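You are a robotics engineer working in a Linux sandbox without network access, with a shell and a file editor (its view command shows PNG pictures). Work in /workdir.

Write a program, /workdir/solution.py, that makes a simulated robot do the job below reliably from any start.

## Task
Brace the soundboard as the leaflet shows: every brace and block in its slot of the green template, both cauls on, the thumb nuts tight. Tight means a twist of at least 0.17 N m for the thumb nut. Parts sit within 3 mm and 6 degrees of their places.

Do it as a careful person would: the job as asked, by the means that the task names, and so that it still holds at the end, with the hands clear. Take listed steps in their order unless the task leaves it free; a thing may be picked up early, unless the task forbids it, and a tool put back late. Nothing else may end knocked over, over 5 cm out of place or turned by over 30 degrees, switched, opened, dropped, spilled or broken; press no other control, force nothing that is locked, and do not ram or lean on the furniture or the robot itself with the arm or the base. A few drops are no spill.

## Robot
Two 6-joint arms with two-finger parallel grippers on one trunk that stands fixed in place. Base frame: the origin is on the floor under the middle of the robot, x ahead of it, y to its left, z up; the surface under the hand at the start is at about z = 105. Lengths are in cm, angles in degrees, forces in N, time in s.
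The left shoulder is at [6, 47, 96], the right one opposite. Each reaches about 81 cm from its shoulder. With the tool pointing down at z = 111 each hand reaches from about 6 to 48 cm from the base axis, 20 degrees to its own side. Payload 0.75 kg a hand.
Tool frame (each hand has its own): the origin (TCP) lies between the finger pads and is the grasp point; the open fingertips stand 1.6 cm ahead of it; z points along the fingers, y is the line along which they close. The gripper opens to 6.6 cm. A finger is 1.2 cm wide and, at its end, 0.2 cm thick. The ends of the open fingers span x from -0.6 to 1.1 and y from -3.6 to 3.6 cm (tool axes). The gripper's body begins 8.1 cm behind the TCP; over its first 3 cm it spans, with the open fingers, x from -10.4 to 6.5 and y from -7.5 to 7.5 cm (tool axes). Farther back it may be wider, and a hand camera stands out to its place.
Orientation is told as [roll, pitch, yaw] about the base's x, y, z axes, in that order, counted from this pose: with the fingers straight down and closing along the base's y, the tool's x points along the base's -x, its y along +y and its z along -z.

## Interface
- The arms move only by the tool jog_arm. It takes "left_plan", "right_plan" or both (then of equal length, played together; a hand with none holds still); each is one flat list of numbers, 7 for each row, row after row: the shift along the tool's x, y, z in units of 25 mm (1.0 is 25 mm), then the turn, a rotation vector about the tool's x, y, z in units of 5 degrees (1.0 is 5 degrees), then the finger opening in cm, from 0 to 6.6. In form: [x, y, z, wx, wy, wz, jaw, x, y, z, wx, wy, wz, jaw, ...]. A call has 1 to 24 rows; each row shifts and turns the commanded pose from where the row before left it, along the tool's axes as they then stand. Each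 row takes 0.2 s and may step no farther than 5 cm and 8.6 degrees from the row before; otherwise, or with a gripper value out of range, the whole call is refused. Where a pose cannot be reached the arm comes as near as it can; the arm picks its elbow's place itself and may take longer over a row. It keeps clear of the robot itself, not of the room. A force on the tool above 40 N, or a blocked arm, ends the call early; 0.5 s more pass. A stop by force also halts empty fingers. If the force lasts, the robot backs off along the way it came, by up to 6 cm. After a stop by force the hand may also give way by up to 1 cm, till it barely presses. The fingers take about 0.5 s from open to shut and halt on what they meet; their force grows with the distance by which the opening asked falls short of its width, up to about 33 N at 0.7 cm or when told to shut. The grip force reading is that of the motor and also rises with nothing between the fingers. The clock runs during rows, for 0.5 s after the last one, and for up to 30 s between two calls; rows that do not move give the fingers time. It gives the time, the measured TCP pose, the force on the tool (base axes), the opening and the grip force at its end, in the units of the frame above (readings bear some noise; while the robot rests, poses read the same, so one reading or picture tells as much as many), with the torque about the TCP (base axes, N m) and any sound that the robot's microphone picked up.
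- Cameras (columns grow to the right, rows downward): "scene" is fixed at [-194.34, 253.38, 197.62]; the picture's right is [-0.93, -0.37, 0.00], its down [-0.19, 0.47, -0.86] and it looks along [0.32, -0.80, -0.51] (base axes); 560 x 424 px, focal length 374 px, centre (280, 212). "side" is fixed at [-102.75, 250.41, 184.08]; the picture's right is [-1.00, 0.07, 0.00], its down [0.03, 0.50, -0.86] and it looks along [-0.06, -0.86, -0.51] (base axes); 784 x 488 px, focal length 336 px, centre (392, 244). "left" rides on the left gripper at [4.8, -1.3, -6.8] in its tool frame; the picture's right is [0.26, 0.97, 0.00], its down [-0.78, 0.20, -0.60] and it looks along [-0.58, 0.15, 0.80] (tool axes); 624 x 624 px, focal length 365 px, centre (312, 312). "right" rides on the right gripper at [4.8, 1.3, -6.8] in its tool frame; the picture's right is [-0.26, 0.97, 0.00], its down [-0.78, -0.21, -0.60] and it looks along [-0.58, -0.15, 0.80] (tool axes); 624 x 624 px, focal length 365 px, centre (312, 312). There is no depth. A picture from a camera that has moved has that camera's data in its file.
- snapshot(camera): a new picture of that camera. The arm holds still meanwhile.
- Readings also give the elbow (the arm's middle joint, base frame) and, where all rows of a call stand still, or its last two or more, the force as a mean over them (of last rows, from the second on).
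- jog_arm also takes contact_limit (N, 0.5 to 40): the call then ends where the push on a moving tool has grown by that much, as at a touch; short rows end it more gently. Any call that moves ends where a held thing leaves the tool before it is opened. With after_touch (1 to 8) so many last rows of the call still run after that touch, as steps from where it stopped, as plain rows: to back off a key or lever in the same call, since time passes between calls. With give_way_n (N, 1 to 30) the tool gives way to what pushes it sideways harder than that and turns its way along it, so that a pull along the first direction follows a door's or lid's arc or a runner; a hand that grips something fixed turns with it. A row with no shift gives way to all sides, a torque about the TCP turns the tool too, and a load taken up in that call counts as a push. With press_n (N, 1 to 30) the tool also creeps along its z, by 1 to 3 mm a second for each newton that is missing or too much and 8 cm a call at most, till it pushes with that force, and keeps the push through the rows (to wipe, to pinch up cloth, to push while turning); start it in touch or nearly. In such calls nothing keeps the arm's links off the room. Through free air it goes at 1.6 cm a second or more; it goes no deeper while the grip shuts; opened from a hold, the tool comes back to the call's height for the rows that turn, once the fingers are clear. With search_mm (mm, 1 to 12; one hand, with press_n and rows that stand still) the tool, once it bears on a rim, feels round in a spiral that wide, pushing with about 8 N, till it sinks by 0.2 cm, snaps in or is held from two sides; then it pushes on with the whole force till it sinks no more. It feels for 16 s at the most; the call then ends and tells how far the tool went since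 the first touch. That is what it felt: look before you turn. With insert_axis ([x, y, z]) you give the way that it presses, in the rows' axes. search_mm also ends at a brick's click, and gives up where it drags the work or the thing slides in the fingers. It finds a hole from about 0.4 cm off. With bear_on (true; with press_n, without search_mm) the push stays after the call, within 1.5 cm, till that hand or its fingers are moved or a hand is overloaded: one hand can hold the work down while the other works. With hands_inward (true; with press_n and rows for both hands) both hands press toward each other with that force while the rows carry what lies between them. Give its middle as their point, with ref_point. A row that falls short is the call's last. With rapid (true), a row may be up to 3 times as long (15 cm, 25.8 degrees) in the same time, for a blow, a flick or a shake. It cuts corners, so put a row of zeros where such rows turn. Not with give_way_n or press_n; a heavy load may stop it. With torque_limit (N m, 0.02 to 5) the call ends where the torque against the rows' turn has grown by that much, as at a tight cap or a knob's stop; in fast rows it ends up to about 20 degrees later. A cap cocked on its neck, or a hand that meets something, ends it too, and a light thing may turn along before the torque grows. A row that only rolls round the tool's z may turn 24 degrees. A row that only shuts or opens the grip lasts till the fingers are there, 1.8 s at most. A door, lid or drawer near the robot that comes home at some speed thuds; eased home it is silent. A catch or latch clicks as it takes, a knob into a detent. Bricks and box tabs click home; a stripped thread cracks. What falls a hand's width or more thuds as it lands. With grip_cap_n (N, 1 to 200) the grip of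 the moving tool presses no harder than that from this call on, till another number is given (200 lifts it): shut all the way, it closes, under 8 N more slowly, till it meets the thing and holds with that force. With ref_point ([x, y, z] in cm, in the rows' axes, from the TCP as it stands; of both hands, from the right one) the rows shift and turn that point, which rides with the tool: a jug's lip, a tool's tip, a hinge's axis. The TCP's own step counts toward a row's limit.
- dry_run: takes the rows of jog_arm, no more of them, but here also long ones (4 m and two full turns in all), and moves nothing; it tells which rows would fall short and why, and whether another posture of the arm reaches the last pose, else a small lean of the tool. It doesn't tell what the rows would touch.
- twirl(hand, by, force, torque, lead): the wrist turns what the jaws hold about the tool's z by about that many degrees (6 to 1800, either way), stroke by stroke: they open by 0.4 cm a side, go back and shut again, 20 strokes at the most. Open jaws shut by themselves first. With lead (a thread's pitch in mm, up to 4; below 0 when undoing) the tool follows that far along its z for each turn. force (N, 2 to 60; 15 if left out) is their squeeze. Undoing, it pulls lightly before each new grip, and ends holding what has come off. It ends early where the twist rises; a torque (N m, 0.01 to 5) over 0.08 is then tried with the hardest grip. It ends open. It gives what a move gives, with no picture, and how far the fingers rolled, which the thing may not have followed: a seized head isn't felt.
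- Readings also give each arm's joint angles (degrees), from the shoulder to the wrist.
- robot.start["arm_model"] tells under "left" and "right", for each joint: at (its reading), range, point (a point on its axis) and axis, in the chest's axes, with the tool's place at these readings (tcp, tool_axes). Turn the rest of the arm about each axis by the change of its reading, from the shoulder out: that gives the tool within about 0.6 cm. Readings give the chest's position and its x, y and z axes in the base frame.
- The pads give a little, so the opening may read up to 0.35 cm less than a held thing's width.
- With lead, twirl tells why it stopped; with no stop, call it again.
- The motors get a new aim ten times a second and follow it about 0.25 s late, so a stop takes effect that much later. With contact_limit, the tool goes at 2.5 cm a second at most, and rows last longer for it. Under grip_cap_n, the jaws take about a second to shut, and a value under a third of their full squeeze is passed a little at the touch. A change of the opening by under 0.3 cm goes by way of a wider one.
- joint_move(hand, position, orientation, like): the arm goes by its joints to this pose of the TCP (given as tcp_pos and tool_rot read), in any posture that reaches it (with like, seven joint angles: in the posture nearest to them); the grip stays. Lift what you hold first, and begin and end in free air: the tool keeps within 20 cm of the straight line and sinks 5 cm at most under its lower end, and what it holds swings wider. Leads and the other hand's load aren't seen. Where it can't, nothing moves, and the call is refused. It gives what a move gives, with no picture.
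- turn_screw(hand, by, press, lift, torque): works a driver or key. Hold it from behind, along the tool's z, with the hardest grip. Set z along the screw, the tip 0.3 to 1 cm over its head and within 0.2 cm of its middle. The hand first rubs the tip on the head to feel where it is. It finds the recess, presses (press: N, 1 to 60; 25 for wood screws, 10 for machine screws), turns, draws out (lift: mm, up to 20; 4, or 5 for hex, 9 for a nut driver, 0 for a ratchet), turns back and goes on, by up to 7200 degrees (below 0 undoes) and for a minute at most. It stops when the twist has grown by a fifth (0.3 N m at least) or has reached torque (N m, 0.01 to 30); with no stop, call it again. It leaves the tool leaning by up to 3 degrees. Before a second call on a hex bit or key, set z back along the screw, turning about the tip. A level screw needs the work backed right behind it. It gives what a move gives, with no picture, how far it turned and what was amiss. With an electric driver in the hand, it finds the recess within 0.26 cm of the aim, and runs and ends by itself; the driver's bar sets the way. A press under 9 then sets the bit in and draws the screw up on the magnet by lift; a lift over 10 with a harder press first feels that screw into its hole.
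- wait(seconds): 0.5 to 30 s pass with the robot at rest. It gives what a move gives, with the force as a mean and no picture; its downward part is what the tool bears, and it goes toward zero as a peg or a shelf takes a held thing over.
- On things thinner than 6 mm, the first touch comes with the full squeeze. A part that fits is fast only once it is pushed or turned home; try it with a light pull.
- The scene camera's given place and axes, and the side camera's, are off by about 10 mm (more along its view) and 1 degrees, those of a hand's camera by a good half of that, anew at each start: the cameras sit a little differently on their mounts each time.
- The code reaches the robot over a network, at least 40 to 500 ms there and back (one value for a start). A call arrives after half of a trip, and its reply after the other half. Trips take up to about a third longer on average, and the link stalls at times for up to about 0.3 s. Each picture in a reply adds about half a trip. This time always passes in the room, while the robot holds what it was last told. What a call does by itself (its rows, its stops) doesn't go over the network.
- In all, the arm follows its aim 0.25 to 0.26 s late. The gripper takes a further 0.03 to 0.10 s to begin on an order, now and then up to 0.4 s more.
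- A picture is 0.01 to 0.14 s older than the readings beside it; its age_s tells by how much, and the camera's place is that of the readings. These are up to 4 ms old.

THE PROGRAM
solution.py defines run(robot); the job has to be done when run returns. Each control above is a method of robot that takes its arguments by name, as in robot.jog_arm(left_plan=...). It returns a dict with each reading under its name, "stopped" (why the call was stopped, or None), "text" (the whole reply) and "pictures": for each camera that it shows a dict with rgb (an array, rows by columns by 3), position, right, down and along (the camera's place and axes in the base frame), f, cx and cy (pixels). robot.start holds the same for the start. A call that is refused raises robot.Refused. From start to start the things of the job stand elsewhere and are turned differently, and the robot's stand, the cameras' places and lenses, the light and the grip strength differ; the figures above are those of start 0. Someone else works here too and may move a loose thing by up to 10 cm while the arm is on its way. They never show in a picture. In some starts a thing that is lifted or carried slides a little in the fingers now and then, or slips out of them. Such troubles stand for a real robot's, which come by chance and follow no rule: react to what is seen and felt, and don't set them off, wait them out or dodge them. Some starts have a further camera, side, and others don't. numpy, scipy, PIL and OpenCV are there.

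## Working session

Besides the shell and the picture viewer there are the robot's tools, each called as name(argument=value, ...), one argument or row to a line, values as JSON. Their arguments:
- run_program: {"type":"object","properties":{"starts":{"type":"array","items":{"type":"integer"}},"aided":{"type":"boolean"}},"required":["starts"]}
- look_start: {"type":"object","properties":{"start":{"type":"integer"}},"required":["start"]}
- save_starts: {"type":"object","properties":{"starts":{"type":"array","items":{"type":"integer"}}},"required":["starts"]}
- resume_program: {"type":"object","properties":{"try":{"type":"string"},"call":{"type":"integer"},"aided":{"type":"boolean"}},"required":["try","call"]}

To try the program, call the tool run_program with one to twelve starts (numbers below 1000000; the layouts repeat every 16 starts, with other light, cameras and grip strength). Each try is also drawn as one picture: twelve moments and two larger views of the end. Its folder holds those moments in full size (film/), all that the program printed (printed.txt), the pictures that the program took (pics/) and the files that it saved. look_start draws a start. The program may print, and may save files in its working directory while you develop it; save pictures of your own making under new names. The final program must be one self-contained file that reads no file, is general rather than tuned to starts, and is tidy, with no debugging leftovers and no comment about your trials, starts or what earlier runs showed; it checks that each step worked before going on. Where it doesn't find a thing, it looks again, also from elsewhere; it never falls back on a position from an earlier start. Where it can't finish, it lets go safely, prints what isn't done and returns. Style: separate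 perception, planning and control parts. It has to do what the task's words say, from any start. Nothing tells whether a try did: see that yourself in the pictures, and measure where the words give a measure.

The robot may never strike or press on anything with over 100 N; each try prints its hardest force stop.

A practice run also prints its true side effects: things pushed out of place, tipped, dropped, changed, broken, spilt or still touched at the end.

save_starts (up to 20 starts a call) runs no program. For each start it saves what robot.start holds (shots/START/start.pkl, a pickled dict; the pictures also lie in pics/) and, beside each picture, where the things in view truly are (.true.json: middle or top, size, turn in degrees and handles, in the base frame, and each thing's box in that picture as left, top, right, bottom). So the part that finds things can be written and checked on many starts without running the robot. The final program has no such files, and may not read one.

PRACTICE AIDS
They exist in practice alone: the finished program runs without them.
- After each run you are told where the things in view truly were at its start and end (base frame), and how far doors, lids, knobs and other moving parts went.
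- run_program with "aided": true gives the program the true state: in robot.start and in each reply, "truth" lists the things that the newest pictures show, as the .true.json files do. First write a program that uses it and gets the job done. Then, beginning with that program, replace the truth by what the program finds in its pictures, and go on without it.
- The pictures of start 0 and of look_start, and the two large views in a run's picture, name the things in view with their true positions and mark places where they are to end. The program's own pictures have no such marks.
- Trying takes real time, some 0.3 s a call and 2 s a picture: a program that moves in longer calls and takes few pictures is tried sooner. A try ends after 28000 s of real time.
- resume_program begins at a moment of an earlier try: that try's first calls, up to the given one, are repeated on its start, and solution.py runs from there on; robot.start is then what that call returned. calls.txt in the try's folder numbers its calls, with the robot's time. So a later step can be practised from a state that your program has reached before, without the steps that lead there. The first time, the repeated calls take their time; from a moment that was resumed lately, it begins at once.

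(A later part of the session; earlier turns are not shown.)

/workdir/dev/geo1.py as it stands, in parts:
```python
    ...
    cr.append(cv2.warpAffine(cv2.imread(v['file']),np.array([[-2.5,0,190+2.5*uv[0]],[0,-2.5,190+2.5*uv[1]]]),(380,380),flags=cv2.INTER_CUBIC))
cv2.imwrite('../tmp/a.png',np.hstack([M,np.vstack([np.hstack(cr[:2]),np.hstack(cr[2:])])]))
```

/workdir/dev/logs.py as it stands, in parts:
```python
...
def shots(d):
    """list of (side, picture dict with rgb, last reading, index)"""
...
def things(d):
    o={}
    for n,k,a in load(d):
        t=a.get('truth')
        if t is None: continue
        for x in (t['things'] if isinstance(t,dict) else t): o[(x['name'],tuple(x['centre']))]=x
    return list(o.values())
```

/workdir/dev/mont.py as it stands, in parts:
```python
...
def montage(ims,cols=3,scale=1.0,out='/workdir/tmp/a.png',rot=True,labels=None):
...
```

```bash
cd /workdir; cat dev/explib.py dev/logs.py dev/mont.py dev/core.py dev/t_cal.py dev/plt.py dev/ortho.py
```

```text
import numpy as np, pickle, time
from kin import *
class Log:
    def __init__(s,robot):
        s.r=robot; s.Refused=robot.Refused; s.start=robot.start; s.last=robot.start; s.f=open('log.pkl','wb'); s.put('start',{},robot.start); s.t0=time.time()
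    def put(s,n,k,a):
        b=dict(a); b.pop('text',None) if n=='snapshot' else None
        b['pictures']={c:{x:y for x,y in p.items() if x!='rgb'} for c,p in a.get('pictures',{}).items()}
        pickle.dump((n,k,b),s.f); s.f.flush()
    def __getattr__(s,n):
        def f(**k):
            a=getattr(s.r,n)(**k); s.put(n,k,a)
            if 'clock' in a: s.last=a
            return a
        return f
class Arm:
    def __init__(s,robot,side):
        s.r=robot; s.side=side; s.jaw=6.6; s.sync()
    def get(s,k): return s.r.last[s.side+'_'+k]
    def sync(s): s.p=np.array(s.get('tcp_pos')); s.R=rpy(s.get('tool_rot'))
    def rows(s,p,R,jaw=None,step=2.5,ang=6):
        if jaw is not None: s.jaw=jaw
        rv=Rot.from_matrix(s.R.T@R).as_rotvec(degrees=True)
        n=int(max(1,np.ceil(np.linalg.norm(p-s.p)/step),np.ceil(np.linalg.norm(rv)/ang)))
        d=(p-s.p)/n; out=[]
        for i in range(n):
            out.append(list(s.R.T@d/2.5)+list(rv/n/5)+[s.jaw])
            s.R=s.R@Rot.from_rotvec(rv/n,degrees=True).as_matrix(); s.p=s.p+d
        return out
    def go(s,p,r,jaw=None,step=2.5,ang=6,hold=0,quiet=False,**k):
        R=rpy(r) if np.shape(r)==(3,) else r
        p=np.array(p,float)
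        if ik(s.side,p,R) is None: print('UNREACHABLE',p,r)
        rows=s.rows(p,R,jaw,step,ang)+[[0]*6+[s.jaw]]*hold
        while rows:
            a=s.r.jog_arm(**{s.side+'_plan':[float(x) for r_ in rows[:24] for x in r_]},**k); rows=rows[24:]
            if a['stopped']: break
        if not quiet: print('GO',s.side,p.round(2),to_rpy(R).round(1),'->',s.get('tcp_pos'),s.get('tool_rot'),'F',s.get('force'),'q',s.get('joint angles'),'gap',s.get('finger_gap'),s.get('grasp_force'),a['stopped'],a['clock'])
        return a
    def snap(s): return s.r.snapshot(camera=s.side)
def pose(yaw,pitch,roll=0):
    return rz(yaw)@ry(pitch)@rx(roll)@R0
import pickle, numpy as np, cv2, glob, os
def load(d):
    out=[]
    with open(d+'/log.pkl','rb') as f:
        while True:
            try: out.append(pickle.load(f))
            except EOFError: break
    return out
def shots(d):
    """list of (side, picture dict with rgb, last reading, index)"""
    log=load(d); out=[]; last=None
    files=sorted(glob.glob(d+'/pics/*.png'),key=lambda f:int(os.path.basename(f).split('_')[0]))
    files=[f for f in files if not os.path.basename(f).startswith('000')]
    i=0
    for n,k,a in log:
        if 'clock' in a: last=a
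        if n=='snapshot':
            c=k['camera']; p=dict(a['pictures'][c]); p['file']=files[i]; i+=1
            out.append((c,p,last,a.get('truth')))
    return out
def rgb(p): return cv2.imread(p['file'])[:,:,::-1].copy()
def things(d):
    o={}
    for n,k,a in load(d):
        t=a.get('truth')
        if t is None: continue
        for x in (t['things'] if isinstance(t,dict) else t): o[(x['name'],tuple(x['centre']))]=x
    return list(o.values())
import cv2, numpy as np
def montage(ims,cols=3,scale=1.0,out='/workdir/tmp/a.png',rot=True,labels=None):
    o=[]
    for i,im in enumerate(ims):
        if isinstance(im,str): im=cv2.imread(im)
        if rot: im=cv2.rotate(im,cv2.ROTATE_180)
        if scale!=1: im=cv2.resize(im,None,fx=scale,fy=scale,interpolation=cv2.INTER_AREA if scale<1 else cv2.INTER_CUBIC)
        im=np.ascontiguousarray(im)
        cv2.putText(im,str(labels[i] if labels is not None else i),(3,14),0,0.5,(0,255,255),1,cv2.LINE_AA)
        o.append(im)
    while len(o)%cols: o.append(o[0]*0)
    cv2.imwrite(out,np.vstack([np.hstack(o[i:i+cols]) for i in range(0,len(o),cols)]))
import glob as _g
for _f in sorted(_g.glob('/workdir/src/*.py')): exec(compile(open(_f).read(),_f,'exec'))
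np.set_printoptions(precision=2,suppress=True,linewidth=170)
import sys,time
from logs import *
exec(open('/workdir/dev/core.py').read())
def mkview(side,p,last):
    p=dict(p); p['rgb']=rgb(p)
    cam=pose(np.array(p['position']),Rotation.from_matrix(np.array([p['right'],p['down'],p['along']]).T).as_matrix())
    return View(side,p,backward(side,cam@inverse(camera_mount(side)))[0],last[side+'_finger_gap'])
def calibrate(d,order=None,verbose=True):
    S=shots(d); cal=Calibration(); first=True; V=[]; nf={s:0 for s in SIDES}; o=[]
    for i in order or range(len(S)):
        side,p,last,tr=S[i]; v=mkview(side,p,last); V.append(v); v.i=i
        v.locate(cal.camera(side,v.joints),cal.mount(side))
        f=None
        if v.gap>1.4 and (nf[side]<4 or v.gap<6):
            f=sight_fingers(v,cal.mount(side),nf[side]==0)
            if f: cal.add(f); nf[side]+=1
            v.locate(cal.camera(side,v.joints),cal.mount(side))
        if first:
            b=spot_board(v); first=b is None
            if first: continue
            cal.board_guess=b
        prior=cal.camera_prior(side,v.joints); sd=np.sqrt(np.diag(np.linalg.inv(prior)))
        s=sight_board(v,cal.board(),[],[],prior,sd[3:].max()>.5)
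        if s:
            e=difference(inverse(cal.board())@v.camera,s.camera); cal.add(s); o.append('%d:%.2f/%.2f'%(i,np.linalg.norm(e[:3]),np.linalg.norm(e[3:])))
        else: o.append('%d:-'%i)
    for v in V: v.locate(cal.camera(v.side,v.joints),cal.mount(v.side))
    if verbose:
        print(d[-12:],' '.join(o),nf); b=cal.board(); print('  board',b[:2,3],round(yaw_of(b),2),'rms',np.sqrt(np.mean((cal.left*2.5)**2)).round(2))
        if verbose>1:
            for s in SIDES: print('  ',cal.errors(s))
    return cal,V
if __name__=='__main__':
    t=time.time()
    for s in (11,12): calibrate(f'../runs/005_start{s}',verbose=2)
    print(time.time()-t)
    for s in range(8): calibrate(f'../runs/004_start{s}',[3,4,2,9,10,8,0,1,6,7])
import cv2,numpy as np
def plot(series,w=600,h=260,title=''):
    im=np.full((h,w,3),255,'u1'); lo=min(np.min(s) for s in series); hi=max(np.max(s) for s in series); n=max(len(s) for s in series)
    f=lambda y:h-12-(y-lo)/(hi-lo+1e-9)*(h-30)
    st=10**np.floor(np.log10((hi-lo)/2+1e-9)); st*= 5 if (hi-lo)/st>14 else 1
    for y in np.arange(np.ceil(lo/st)*st,hi,st): cv2.line(im,(30,int(f(y))),(w,int(f(y))),(220,220,220)); cv2.putText(im,'%g'%round(y,4),(0,int(f(y))+4),0,.35,(0,0,0))
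    for s,c in zip(series,[(0,0,0),(0,0,255),(255,0,0),(0,150,0),(0,150,200),(200,0,200)]):
        P=np.c_[35+np.arange(len(s))*(w-40)/max(n-1,1),f(np.array(s))].astype('i4'); cv2.polylines(im,[P],False,c,1,cv2.LINE_AA)
        for p in P: cv2.circle(im,tuple(map(int,p)),2,c,-1)
    cv2.putText(im,title,(40,12),0,.45,(0,0,0)); return im
def save(ims,cols=3):
    while len(ims)%cols: ims.append(ims[0]*0+255)
    cv2.imwrite('/workdir/tmp/a.png',np.vstack([np.hstack(ims[i:i+cols]) for i in range(0,len(ims),cols)]))
import numpy as np, cv2
def cam(p): return np.array(p['position'],float), np.array([p['right'],p['down'],p['along']],float).T, p['f']
def ortho(im,C,R,f,z,x0,x1,y0,y1,s):
    # image up = +x, image left = +y
    X,Y=np.meshgrid(np.arange(x1,x0,-1/s),np.arange(y1,y0,-1/s),indexing='ij')
    P=(np.stack([X,Y,X*0+z],-1)-C)@R
    u=312+f*P[...,0]/P[...,2]; v=312+f*P[...,1]/P[...,2]
    u[P[...,2]<0]=-9
    return cv2.remap(im,(u-.5).astype('f4'),(v-.5).astype('f4'),cv2.INTER_LINEAR)
```

View /workdir/start0/pics/000_left.png

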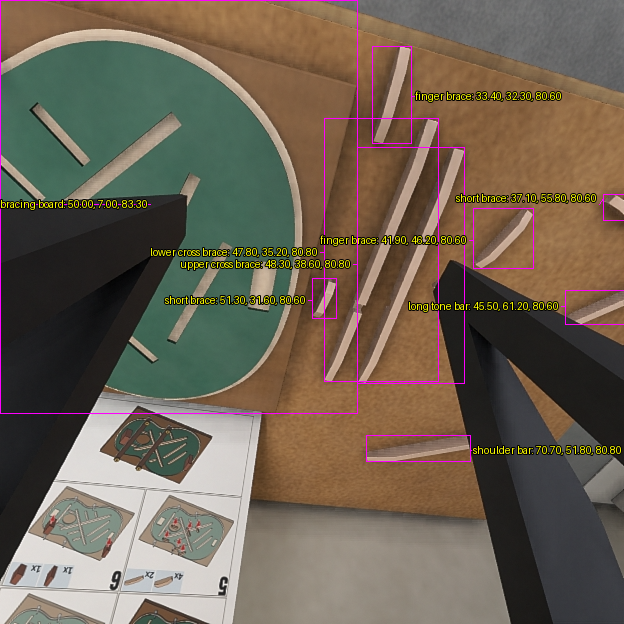

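```bash
cd /workdir/dev; python -c "
from logs import *
from mont import *
S=shots('../runs/004_start0')
montage([p['file'] for s,p,l,t in S],cols=4,scale=0.75)
for x in things('../runs/004_start0'): print(x)
"; ls ../runs/004_start0
```

```text
{'name': 'lower cross brace', 'centre': [47.8, 35.2, 80.8], 'size': [27.5, 0.9, 1.6], 'yaw': -3.0, 'tilt': 0, 'foot_top_z': [80.0, 81.6]}
{'name': 'upper cross brace', 'centre': [48.3, 38.6, 80.8], 'size': [25.5, 0.9, 1.6], 'yaw': -1.0, 'tilt': 0, 'foot_top_z': [80.0, 81.6]}
{'name': 'long tone bar', 'centre': [45.5, 61.2, 80.6], 'size': [15.0, 0.8, 1.3], 'yaw': -46.0, 'tilt': 0, 'foot_top_z': [80.0, 81.3]}
{'name': 'short tone bar', 'centre': [50.5, 47.2, 80.6], 'size': [12.0, 0.8, 1.3], 'yaw': -120.0, 'tilt': 0, 'foot_top_z': [80.0, 81.3]}
{'name': 'shoulder bar', 'centre': [70.7, 51.8, 80.8], 'size': [18.5, 0.9, 1.6], 'yaw': -65.0, 'tilt': 0, 'foot_top_z': [80.0, 81.6]}
{'name': 'finger brace', 'centre': [33.4, 32.3, 80.6], 'size': [6.2, 0.8, 1.3], 'yaw': 0.0, 'tilt': 0, 'foot_top_z': [80.0, 81.3]}
{'name': 'short brace', 'centre': [37.1, 55.8, 80.6], 'size': [4.2, 0.8, 1.3], 'yaw': -110.0, 'tilt': 0, 'foot_top_z': [80.0, 81.3]}
{'name': 'finger brace', 'centre': [41.9, 46.2, 80.6], 'size': [6.2, 0.8, 1.3], 'yaw': -20.0, 'tilt': 0, 'foot_top_z': [80.0, 81.3]}
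{'name': 'short brace', 'centre': [51.3, 31.6, 80.6], 'size': [4.2, 0.8, 1.3], 'yaw': -9.0, 'tilt': 0, 'foot_top_z': [80.0, 81.3]}
{'name': 'neck block', 'centre': [56.5, -46.7, 83.0], 'size': [3.0, 5.5, 6.0], 'yaw': -179.0, 'tilt': 0, 'foot_top_z': [80.0, 86.0]}
{'name': 'tail block', 'centre': [40.1, -46.1, 83.2], 'size': [1.8, 5.0, 6.5], 'yaw': -122.0, 'tilt': 0, 'foot_top_z': [80.0, 86.5]}
{'name': 'walnut caul', 'centre': [51.1, -19.4, 80.7], 'size': [31.0, 2.2, 1.4], 'yaw': 4.0, 'tilt': 0, 'foot_top_z': [80.0, 81.4]}
{'name': 'walnut caul', 'centre': [47.9, -28.0, 80.7], 'size': [31.0, 2.2, 1.4], 'yaw': 1.0, 'tilt': 0, 'foot_top_z': [80.0, 81.4]}
{'name': 'thumb nut', 'centre': [49.3, -41.4, 80.7], 'size': [2.5, 2.5, 1.4], 'yaw': -39.0, 'tilt': 0, 'foot_top_z': [80.0, 81.4]}
{'name': 'bracing board', 'centre': [50.0, 7.0, 83.3], 'size': [45.0, 33.6, 6.5], 'yaw': -90.0, 'tilt': 0, 'foot_top_z': [80.0, 86.5]}
{'name': 'leaflet', 'centre': [77.9, 7.0, 93.3], 'size': [42.0, 19.3, 26.5], 'yaw': -90.0, 'tilt': 0, 'foot_top_z': [80.0, 106.5]}
{'name': 'thumb nut', 'centre': [74.8, -27.2, 80.7], 'size': [2.5, 2.5, 1.4], 'yaw': -55.0, 'tilt': 0, 'foot_top_z': [80.0, 81.4]}
{'name': 'thumb nut', 'centre': [68.3, -27.1, 80.7], 'size': [2.5, 2.5, 1.4], 'yaw': -145.0, 'tilt': 0, 'foot_top_z': [80.0, 81.4]}
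{'name': 'thumb nut', 'centre': [78.9, -34.6, 80.7], 'size': [2.5, 2.5, 1.4], 'yaw': 43.0, 'tilt': 0, 'foot_top_z': [80.0, 81.4]}
{'name': 'short brace', 'centre': [62.1, -40.6, 80.6], 'size': [4.2, 0.8, 1.3], 'yaw': -129.0, 'tilt': 0, 'foot_top_z': [80.0, 81.3]}
{'name': 'short brace', 'centre': [43.7, -35.3, 80.6], 'size': [4.2, 0.8, 1.3], 'yaw': -48.0, 'tilt': 0, 'foot_top_z': [80.0, 81.3]}
calls.txt
film
film.png
log.pkl
pics
printed.txt
solution.py
```

View /workdir/tmp/a.png

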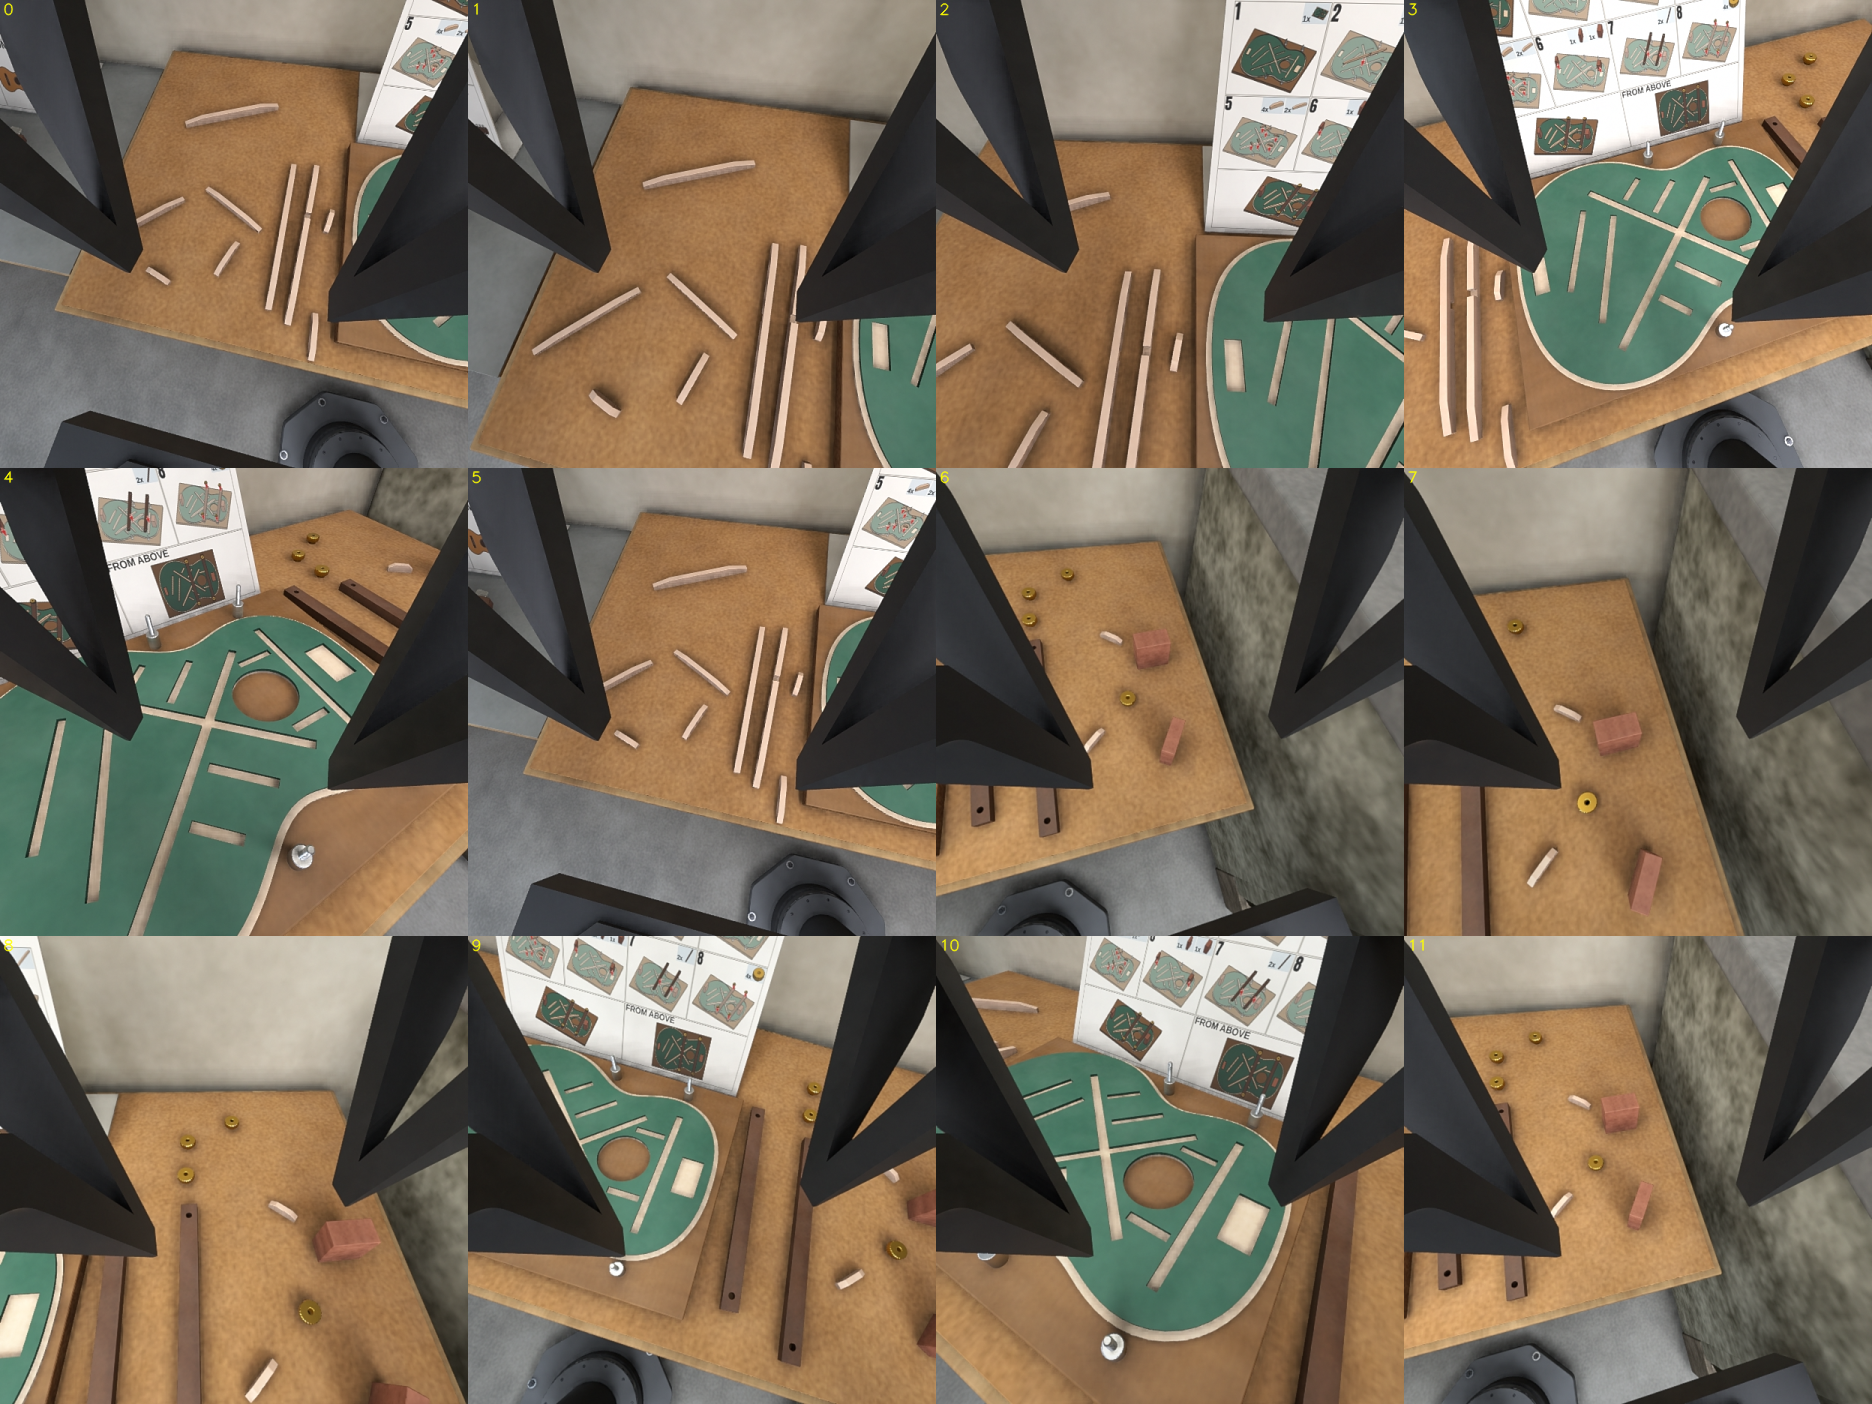

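```bash
cd /workdir; cat runs/004_start0/solution.py; cp runs/004_start0/solution.py solution.py
```

```text
import sys; sys.path.insert(0,'/workdir/dev')
from explib import *
def run(robot):
    r=Log(robot)
    L=Arm(r,'left'); R=Arm(r,'right')
    R.go(R.p+[0,0,5],R.R); L.go(L.p+[0,0,5],L.R)
    R.go([32,-40,113],pose(0,10)); L.go([32,42,113],pose(0,10))
    for A,s in((L,1),(R,-1)):
        for p,y,pi in [([32,42,113],0,10),([48,46,110],0,10),([50,32,108],-10,0),([38,14,110],-30,10),([40,8,100],-45,-5),([32,42,113],0,10)]:
            A.go(np.array(p)*[1,s,1],pose(y*s,pi),hold=2); A.snap()
    print('real',time.time()-r.t0)
```

```bash
cd /workdir; sed -i 's/hold=2); A.snap()/hold=2,quiet=True); A.snap()/; s/R.R); L.go/R.R,quiet=True); L.go/; s/L.R)$/L.R,quiet=True)/; s/pose(0,10)); L.go/pose(0,10),quiet=True); L.go/; s/pose(0,10))$/pose(0,10),quiet=True)/' solution.py; cat solution.py
```

```text
import sys; sys.path.insert(0,'/workdir/dev')
from explib import *
def run(robot):
    r=Log(robot)
    L=Arm(r,'left'); R=Arm(r,'right')
    R.go(R.p+[0,0,5],R.R,quiet=True); L.go(L.p+[0,0,5],L.R,quiet=True)
    R.go([32,-40,113],pose(0,10),quiet=True); L.go([32,42,113],pose(0,10),quiet=True)
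    for A,s in((L,1),(R,-1)):
        for p,y,pi in [([32,42,113],0,10),([48,46,110],0,10),([50,32,108],-10,0),([38,14,110],-30,10),([40,8,100],-45,-5),([32,42,113],0,10)]:
            A.go(np.array(p)*[1,s,1],pose(y*s,pi),hold=2,quiet=True); A.snap()
    print('real',time.time()-r.t0)
```

run_program(
  starts=[8,9,10,11,12,13,14,15],
  aided=true,
)

```text
start 8: the program ran to its end; ended at 39 s after 28 calls; force stops 0; side effects: none; picture: runs/007_start8/film.png
truly, at the start (base frame, cm): lower cross brace middle [53.7, 33.2, 80.8], turned 6.0 degrees; upper cross brace middle [66.5, 57.6, 80.8], turned 166.0 degrees; long tone bar middle [38.5, 60.5, 80.6], turned 44.0 degrees; short tone bar middle [50.1, 49.0, 80.6], turned -11.0 degrees; shoulder bar middle [46.0, 44.7, 80.8], turned -3.0 degrees; finger brace middle [33.6, 47.6, 80.6], turned -74.0 degrees; short brace middle [63.8, 42.4, 80.6], turned -61.0 degrees; finger brace middle [52.4, 41.2, 80.6], turned -2.0 degrees; short brace middle [75.0, 37.5, 80.6], turned -84.0 degrees; short brace middle [77.6, -34.8, 80.6], turned 161.0 degrees; neck block middle [51.2, -35.2, 83.0], turned -99.0 degrees; tail block middle [35.4, -30.4, 83.2], turned 50.0 degrees; walnut caul middle [50.0, -18.6, 80.7], turned -1.0 degrees; walnut caul middle [61.3, -26.0, 80.7], turned 10.0 degrees; thumb nut middle [30.5, -19.7, 80.7], turned 75.0 degrees; thumb nut middle [44.3, -40.4, 80.7], turned 40.0 degrees
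truly, at the end (base frame, cm): lower cross brace middle [53.7, 33.2, 80.8], turned 6.0 degrees; upper cross brace middle [66.5, 57.6, 80.8], turned 166.0 degrees; long tone bar middle [38.5, 60.5, 80.6], turned 44.0 degrees; short tone bar middle [50.1, 49.0, 80.6], turned -11.0 degrees; shoulder bar middle [46.0, 44.7, 80.8], turned -3.0 degrees; finger brace middle [33.6, 47.6, 80.6], turned -74.0 degrees; short brace middle [63.8, 42.4, 80.6], turned -61.0 degrees; short brace middle [69.0, -36.4, 80.6], turned -160.0 degrees; finger brace middle [52.4, 41.2, 80.6], turned -2.0 degrees; short brace middle [75.0, 37.5, 80.6], turned -84.0 degrees; short brace middle [77.6, -34.8, 80.6], turned 161.0 degrees; neck block middle [51.2, -35.2, 83.0], turned -99.0 degrees; tail block middle [35.4, -30.4, 83.2], turned 50.0 degrees; walnut caul middle [50.0, -18.6, 80.7], turned -1.0 degrees; walnut caul middle [61.3, -26.0, 80.7], turned 10.0 degrees; thumb nut middle [30.5, -19.7, 80.7], turned 75.0 degrees
real 62.195005655288696

start 9: the program ran to its end; ended at 39 s after 28 calls; force stops 0; side effects: none; picture: runs/007_start9/film.png
truly, at the start (base frame, cm): lower cross brace middle [48.7, 34.0, 80.8], turned 0.0 degrees; upper cross brace middle [56.0, 58.1, 80.8], turned -28.0 degrees; long tone bar middle [40.1, 46.1, 80.6], turned -1.0 degrees; short tone bar middle [41.0, 57.0, 80.6], turned -90.0 degrees; shoulder bar middle [46.9, 41.9, 80.8], turned -8.0 degrees; finger brace middle [64.1, 38.4, 80.6], turned 163.0 degrees; short brace middle [64.5, 47.8, 80.6], turned -78.0 degrees; short brace middle [39.8, -41.8, 80.6], turned -13.0 degrees; finger brace middle [34.1, 51.0, 80.6], turned -162.0 degrees; short brace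 middle [70.3, 45.1, 80.6], turned 58.0 degrees; neck block middle [40.0, -35.5, 83.0], turned -94.0 degrees; tail block middle [56.7, -34.2, 83.2], turned 152.0 degrees; walnut caul middle [48.2, -20.3, 80.7], turned -3.0 degrees; walnut caul middle [44.6, -26.5, 80.7], turned 5.0 degrees; thumb nut middle [71.5, -43.5, 80.7], turned 65.0 degrees; thumb nut middle [48.2, -34.0, 80.7], turned -108.0 degrees
truly, at the end (base frame, cm): lower cross brace middle [48.7, 34.0, 80.8], turned 0.0 degrees; upper cross brace middle [56.0, 58.1, 80.8], turned -28.0 degrees; long tone bar middle [40.1, 46.1, 80.6], turned -1.0 degrees; short tone bar middle [41.0, 57.0, 80.6], turned -90.0 degrees; shoulder bar middle [46.9, 41.9, 80.8], turned -8.0 degrees; finger brace middle [64.1, 38.4, 80.6], turned 163.0 degrees; short brace middle [64.5, 47.8, 80.6], turned -78.0 degrees; short brace middle [39.8, -41.8, 80.6], turned -13.0 degrees; finger brace middle [34.1, 51.0, 80.6], turned -162.0 degrees; short brace middle [70.3, 45.1, 80.6], turned 58.0 degrees; short brace middle [58.8, -48.1, 80.6], turned -151.0 degrees; neck block middle [40.0, -35.5, 83.0], turned -94.0 degrees; tail block middle [56.7, -34.2, 83.2], turned 152.0 degrees; walnut caul middle [48.2, -20.3, 80.7], turned -3.0 degrees; walnut caul middle [44.6, -26.5, 80.7], turned 5.0 degrees; thumb nut middle [34.4, -40.7, 80.7], turned 177.0 degrees
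real 59.460596561431885

start 10: the program ran to its end; ended at 40 s after 28 calls; force stops 0; side effects: none; picture: runs/007_start10/film.png
truly, at the start (base frame, cm): lower cross brace middle [49.5, 27.6, 80.8], turned -3.0 degrees; upper cross brace middle [51.9, 34.1, 80.8], turned 2.0 degrees; long tone bar middle [47.9, 44.5, 80.6], turned -3.0 degrees; short tone bar middle [71.8, 43.8, 80.6], turned 95.0 degrees; shoulder bar middle [43.6, 37.6, 80.8], turned -1.0 degrees; finger brace middle [65.7, 45.2, 80.6], turned 40.0 degrees; short brace middle [30.7, 29.3, 80.6], turned 54.0 degrees; short brace middle [50.2, -40.2, 80.6], turned -176.0 degrees; finger brace middle [34.1, 45.2, 80.6], turned 1.0 degrees; short brace middle [66.4, 28.8, 80.6], turned -108.0 degrees; short brace middle [73.6, -30.0, 80.6], turned 80.0 degrees; neck block middle [41.5, -41.8, 83.0], turned -122.0 degrees; tail block middle [62.5, -43.3, 83.2], turned -138.0 degrees; walnut caul middle [50.0, -23.4, 80.7], turned -1.0 degrees; walnut caul middle [51.1, -31.4, 80.7], turned -2.0 degrees; thumb nut middle [31.6, -24.4, 80.7], turned -90.0 degrees
truly, at the end (base frame, cm): lower cross brace middle [49.5, 27.6, 80.8], turned -3.0 degrees; upper cross brace middle [51.9, 34.1, 80.8], turned 2.0 degrees; long tone bar middle [47.9, 44.5, 80.6], turned -3.0 degrees; short tone bar middle [71.8, 43.8, 80.6], turned 95.0 degrees; shoulder bar middle [43.6, 37.6, 80.8], turned -1.0 degrees; finger brace middle [65.7, 45.2, 80.6], turned 40.0 degrees; short brace middle [30.7, 29.3, 80.6], turned 54.0 degrees; short brace middle [50.2, -40.2, 80.6], turned -176.0 degrees; finger brace middle [34.1, 45.2, 80.6], turned 1.0 degrees; short brace middle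 [66.4, 28.8, 80.6], turned -108.0 degrees; short brace middle [73.6, -30.0, 80.6], turned 80.0 degrees; neck block middle [41.5, -41.8, 83.0], turned -122.0 degrees; tail block middle [62.5, -43.3, 83.2], turned -138.0 degrees; walnut caul middle [50.0, -23.4, 80.7], turned -1.0 degrees; walnut caul middle [51.1, -31.4, 80.7], turned -2.0 degrees; thumb nut middle [31.6, -24.4, 80.7], turned -90.0 degrees
real 58.42572355270386

start 11: the program ran to its end; ended at 48 s after 28 calls; force stops 0; side effects: none; picture: runs/007_start11/film.png
truly, at the start (base frame, cm): lower cross brace middle [50.1, 24.6, 80.8], turned 0.0 degrees; upper cross brace middle [46.4, 51.4, 80.8], turned 18.0 degrees; long tone bar middle [41.2, 35.9, 80.6], turned 3.0 degrees; short tone bar middle [63.5, 34.2, 80.6], turned 75.0 degrees; shoulder bar middle [41.1, 31.0, 80.8], turned -11.0 degrees; finger brace middle [70.1, 22.1, 80.6], turned 176.0 degrees; short brace middle [54.1, 29.0, 80.6], turned -30.0 degrees; finger brace middle [40.6, 42.2, 80.6], turned -99.0 degrees; neck block middle [37.8, -45.6, 83.0], turned -18.0 degrees; tail block middle [36.9, -56.6, 83.2], turned -23.0 degrees; walnut caul middle [53.1, -29.6, 80.7], turned -1.0 degrees; walnut caul middle [48.0, -34.7, 80.7], turned 0.0 degrees; thumb nut middle [49.4, -59.7, 80.7], turned -110.0 degrees; thumb nut middle [31.8, -43.5, 80.7], turned -151.0 degrees; bracing board middle [50.0, -3.0, 83.3], turned -90.0 degrees
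truly, at the end (base frame, cm): lower cross brace middle [50.1, 24.6, 80.8], turned 0.0 degrees; upper cross brace middle [46.4, 51.4, 80.8], turned 18.0 degrees; long tone bar middle [41.2, 35.9, 80.6], turned 3.0 degrees; short tone bar middle [63.5, 34.2, 80.6], turned 75.0 degrees; shoulder bar middle [41.1, 31.0, 80.8], turned -11.0 degrees; finger brace middle [70.1, 22.1, 80.6], turned 176.0 degrees; short brace middle [54.1, 29.0, 80.6], turned -30.0 degrees; short brace middle [51.4, -51.9, 80.6], turned -61.0 degrees; finger brace middle [40.6, 42.2, 80.6], turned -99.0 degrees; short brace middle [49.2, 42.3, 80.6], turned 103.0 degrees; short brace middle [50.7, -40.7, 80.6], turned 129.0 degrees; neck block middle [37.8, -45.6, 83.0], turned -18.0 degrees; tail block middle [36.9, -56.6, 83.2], turned -23.0 degrees; walnut caul middle [53.1, -29.6, 80.7], turned -1.0 degrees; walnut caul middle [48.0, -34.7, 80.7], turned 0.0 degrees; thumb nut middle [45.3, -40.7, 80.7], turned -120.0 degrees
real 62.8512806892395

start 12: the program ran to its end; ended at 46 s after 28 calls; force stops 0; side effects: none; picture: runs/007_start12/film.png
truly, at the start (base frame, cm): lower cross brace middle [53.4, 25.0, 80.8], turned 4.0 degrees; upper cross brace middle [52.5, 30.4, 80.8], turned -3.0 degrees; long tone bar middle [48.9, 49.6, 80.6], turned -108.0 degrees; shoulder bar middle [46.9, 34.8, 80.8], turned -179.0 degrees; finger brace middle [71.7, 30.7, 80.6], turned -15.0 degrees; neck block middle [34.3, -57.1, 83.0], turned -129.0 degrees; tail block middle [73.3, -39.5, 83.2], turned -26.0 degrees; walnut caul middle [50.3, -29.2, 80.7], turned 0.0 degrees; walnut caul middle [47.1, -34.0, 80.7], turned 3.0 degrees; thumb nut middle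 [56.4, -45.1, 80.7], turned -49.0 degrees; thumb nut middle [73.0, -29.1, 80.7], turned -58.0 degrees; bracing board middle [50.0, -3.0, 83.3], turned -90.0 degrees
truly, at the end (base frame, cm): lower cross brace middle [53.4, 25.0, 80.8], turned 4.0 degrees; upper cross brace middle [52.5, 30.4, 80.8], turned -3.0 degrees; long tone bar middle [48.9, 49.6, 80.6], turned -108.0 degrees; short tone bar middle [35.2, 48.9, 80.6], turned 59.0 degrees; shoulder bar middle [46.9, 34.8, 80.8], turned -179.0 degrees; finger brace middle [54.5, 49.9, 80.6], turned 75.0 degrees; short brace middle [57.2, 40.4, 80.6], turned -136.0 degrees; short brace middle [57.7, -57.5, 80.6], turned -53.0 degrees; finger brace middle [71.7, 30.7, 80.6], turned -15.0 degrees; short brace middle [42.8, 53.6, 80.6], turned 42.0 degrees; short brace middle [37.4, -49.3, 80.6], turned -72.0 degrees; neck block middle [34.3, -57.1, 83.0], turned -129.0 degrees; tail block middle [73.3, -39.5, 83.2], turned -26.0 degrees; walnut caul middle [50.3, -29.2, 80.7], turned 0.0 degrees; walnut caul middle [47.1, -34.0, 80.7], turned 3.0 degrees; thumb nut middle [46.7, -39.6, 80.7], turned -90.0 degrees
real 68.05446863174438

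start 13: the program ran to its end; ended at 38 s after 28 calls; force stops 0; side effects: none; picture: runs/007_start13/film.png
truly, at the start (base frame, cm): lower cross brace middle [50.7, 37.5, 80.8], turned -4.0 degrees; upper cross brace middle [65.0, 48.2, 80.8], turned -173.0 degrees; long tone bar middle [41.9, 46.4, 80.6], turned -2.0 degrees; short tone bar middle [69.3, 56.9, 80.6], turned -143.0 degrees; shoulder bar middle [43.0, 42.1, 80.8], turned 0.0 degrees; finger brace middle [31.1, 44.0, 80.6], turned -93.0 degrees; short brace middle [42.5, 55.6, 80.6], turned -129.0 degrees; short brace middle [47.0, -36.0, 80.6], turned -4.0 degrees; finger brace middle [71.4, 33.2, 80.6], turned 157.0 degrees; neck block middle [38.4, -31.8, 83.0], turned -85.0 degrees; tail block middle [68.0, -31.6, 83.2], turned 109.0 degrees; walnut caul middle [51.8, -18.9, 80.7], turned 0.0 degrees; walnut caul middle [56.6, -25.7, 80.7], turned -6.0 degrees; thumb nut middle [38.1, -39.2, 80.7], turned 88.0 degrees; thumb nut middle [49.5, -31.8, 80.7], turned -141.0 degrees; bracing board middle [50.0, 7.0, 83.3], turned -90.0 degrees
truly, at the end (base frame, cm): lower cross brace middle [50.7, 37.5, 80.8], turned -4.0 degrees; upper cross brace middle [65.0, 48.2, 80.8], turned -173.0 degrees; long tone bar middle [41.9, 46.4, 80.6], turned -2.0 degrees; short tone bar middle [69.3, 56.9, 80.6], turned -143.0 degrees; shoulder bar middle [43.0, 42.1, 80.8], turned 0.0 degrees; finger brace middle [31.1, 44.0, 80.6], turned -93.0 degrees; short brace middle [42.5, 55.6, 80.6], turned -129.0 degrees; short brace middle [47.0, -36.0, 80.6], turned -4.0 degrees; finger brace middle [71.4, 33.2, 80.6], turned 157.0 degrees; short brace middle [52.9, 54.2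, 80.6], turned 170.0 degrees; short brace middle [71.3, -37.2, 80.6], turned -154.0 degrees; neck block middle [38.4, -31.8, 83.0], turned -85.0 degrees; tail block middle [68.0, -31.6, 83.2], turned 109.0 degrees; walnut caul middle [51.8, -18.9, 80.7], turned 0.0 degrees; walnut caul middle [56.6, -25.7, 80.7], turned -6.0 degrees; thumb nut middle [57.7, -41.6, 80.7], turned -168.0 degrees
real 60.29897975921631

start 14: the program ran to its end; ended at 39 s after 28 calls; force stops 0; side effects: none; picture: runs/007_start14/film.png
truly, at the start (base frame, cm): lower cross brace middle [48.0, 29.3, 80.8], turned 5.0 degrees; upper cross brace middle [49.0, 33.5, 80.8], turned 0.0 degrees; long tone bar middle [40.7, 53.7, 80.6], turned 161.0 degrees; short tone bar middle [70.8, 36.2, 80.6], turned 107.0 degrees; shoulder bar middle [42.0, 38.9, 80.8], turned 164.0 degrees; finger brace middle [62.1, 42.0, 80.6], turned -106.0 degrees; short brace middle [33.5, 45.8, 80.6], turned -6.0 degrees; short brace middle [30.1, -38.9, 80.6], turned -94.0 degrees; finger brace middle [71.6, 49.0, 80.6], turned 156.0 degrees; short brace middle [57.0, 42.0, 80.6], turned 96.0 degrees; neck block middle [64.3, -39.1, 83.0], turned 12.0 degrees; tail block middle [38.9, -47.0, 83.2], turned -173.0 degrees; walnut caul middle [50.9, -25.8, 80.7], turned -3.0 degrees; walnut caul middle [59.0, -32.3, 80.7], turned -2.0 degrees; thumb nut middle [41.8, -38.9, 80.7], turned 66.0 degrees; thumb nut middle [58.1, -37.5, 80.7], turned 162.0 degrees
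truly, at the end (base frame, cm): lower cross brace middle [48.0, 29.3, 80.8], turned 5.0 degrees; upper cross brace middle [49.0, 33.5, 80.8], turned 0.0 degrees; long tone bar middle [40.7, 53.7, 80.6], turned 161.0 degrees; short tone bar middle [70.8, 36.2, 80.6], turned 107.0 degrees; shoulder bar middle [42.0, 38.9, 80.8], turned 164.0 degrees; finger brace middle [62.1, 42.0, 80.6], turned -106.0 degrees; short brace middle [33.5, 45.8, 80.6], turned -6.0 degrees; short brace middle [30.1, -38.9, 80.6], turned -94.0 degrees; finger brace middle [71.6, 49.0, 80.6], turned 156.0 degrees; short brace middle [57.0, 42.0, 80.6], turned 96.0 degrees; short brace middle [58.7, -44.6, 80.6], turned 101.0 degrees; neck block middle [64.3, -39.1, 83.0], turned 12.0 degrees; tail block middle [38.9, -47.0, 83.2], turned -173.0 degrees; walnut caul middle [50.9, -25.8, 80.7], turned -3.0 degrees; walnut caul middle [59.0, -32.3, 80.7], turned -2.0 degrees; thumb nut middle [45.4, -50.2, 80.7], turned -5.0 degrees
real 56.998295068740845

start 15: the program ran to its end; ended at 40 s after 28 calls; force stops 0; side effects: none; picture: runs/007_start15/film.png
truly, at the start (base frame, cm): lower cross brace middle [48.9, 24.5, 80.8], turned 4.0 degrees; upper cross brace middle [49.8, 28.1, 80.8], turned 1.0 degrees; long tone bar middle [40.5, 36.7, 80.6], turned -11.0 degrees; short tone bar middle [62.3, 48.8, 80.6], turned 158.0 degrees; shoulder bar middle [45.0, 42.8, 80.8], turned 1.0 degrees; finger brace middle [48.6, 54.1, 80.6], turned 51.0 degrees; short brace middle [70.4, 25.4, 80.6], turned 96.0 degrees; finger brace middle [30.5, 29.5, 80.6], turned 110.0 degrees; short brace middle [55.1, 33.0, 80.6], turned -41.0 degrees; neck block middle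 [46.1, -55.2, 83.0], turned 96.0 degrees; tail block middle [73.3, -38.5, 83.2], turned -147.0 degrees; walnut caul middle [47.6, -30.3, 80.7], turned 2.0 degrees; walnut caul middle [51.4, -38.8, 80.7], turned 9.0 degrees; thumb nut middle [35.7, -47.1, 80.7], turned -165.0 degrees; thumb nut middle [67.9, -45.4, 80.7], turned -93.0 degrees; thumb nut middle [52.0, -52.8, 80.7], turned 82.0 degrees
truly, at the end (base frame, cm): lower cross brace middle [48.9, 24.5, 80.8], turned 4.0 degrees; upper cross brace middle [49.8, 28.1, 80.8], turned 1.0 degrees; long tone bar middle [40.5, 36.7, 80.6], turned -11.0 degrees; short tone bar middle [62.3, 48.8, 80.6], turned 158.0 degrees; shoulder bar middle [45.0, 42.8, 80.8], turned 1.0 degrees; finger brace middle [48.6, 54.1, 80.6], turned 51.0 degrees; short brace middle [70.4, 25.4, 80.6], turned 96.0 degrees; short brace middle [45.6, -48.0, 80.6], turned -162.0 degrees; finger brace middle [30.5, 29.5, 80.6], turned 110.0 degrees; short brace middle [55.1, 33.0, 80.6], turned -41.0 degrees; short brace middle [33.4, -56.6, 80.6], turned -79.0 degrees; neck block middle [46.1, -55.2, 83.0], turned 96.0 degrees; tail block middle [73.3, -38.5, 83.2], turned -147.0 degrees; walnut caul middle [47.6, -30.3, 80.7], turned 2.0 degrees; walnut caul middle [51.4, -38.8, 80.7], turned 9.0 degrees; thumb nut middle [35.7, -47.1, 80.7], turned -165.0 degrees
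real 57.051424741744995
```

```bash
cd /workdir/dev; cat > layouts.py <<'E'
from logs import *
import pickle
L={}
for s in range(16):
    d='../runs/%s_start%d'%('004' if s<8 else '007',s)
    T=things(d); L[s]=T
pickle.dump(L,open('layouts.pkl','wb'))
ims=[]
for s,T in L.items():
    k=4.2
    im=np.full((300,600,3),255,'u1')
    f=lambda x,y:(int(300-y*k),int(300-(x-24)*k))
    for sy in (47,-47):
        for r,c in((59,(200,255,200)),(70,(255,220,200)),(78,(200,200,255))): cv2.circle(im,f(6,sy),int(r*k),c,1)
    for t in T:
        x,y,_=t['centre']; l,w,h=t['size']; a=np.radians(t['yaw'])
        P=np.array([f(x+np.cos(a)*u*l/2-np.sin(a)*v*w/2,y+np.sin(a)*u*l/2+np.cos(a)*v*w/2) for u,v in((1,1),(1,-1),(-1,-1),(-1,1))])
        c=(0,0,255) if 'block' in t['name'] else (0,160,200) if 'nut' in t['name'] else (0,0,0)
        cv2.polylines(im,[P],True,c,1)
        if t['name']=='bracing board':
            print(s,t['centre'],t['yaw'],len(T))
            for sx,sy in[(13.8,-2),(-13.8,-2),(13.8,-14.2),(-13.8,-14.2)]: cv2.circle(im,f(x+sx,y+.4+sy),3,(255,0,0),-1)
    cv2.putText(im,str(s),(3,15),0,.6,(0,0,0),2); cv2.rectangle(im,(0,0),(599,299),(0,0,0)); ims.append(im)
while len(ims)%3: ims.append(ims[0]*0+255)
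cv2.imwrite('../tmp/a.png',np.vstack([np.hstack(ims[i:i+3]) for i in range(0,len(ims),3)]))
E
python layouts.py
```

```text
0 [50.0, 7.0, 83.3] -90.0 21
1 [65.0, 7.0, 83.3] -90.0 20
2 [50.0, -3.0, 83.3] -90.0 20
3 [50.0, -8.0, 83.3] -90.0 21
4 [50.0, 7.0, 83.3] -90.0 21
5 [50.0, 7.0, 83.3] -90.0 20
6 [55.0, 7.0, 83.3] -90.0 21
7 [55.0, 2.0, 83.3] -90.0 21
8 [50.0, 7.0, 83.3] -90.0 21
9 [50.0, 7.0, 83.3] -90.0 21
11 [50.0, -3.0, 83.3] -90.0 21
12 [50.0, -3.0, 83.3] -90.0 20
13 [50.0, 7.0, 83.3] -90.0 21
14 [50.0, 2.0, 83.3] -90.0 21
15 [50.0, -3.0, 83.3] -90.0 21
```

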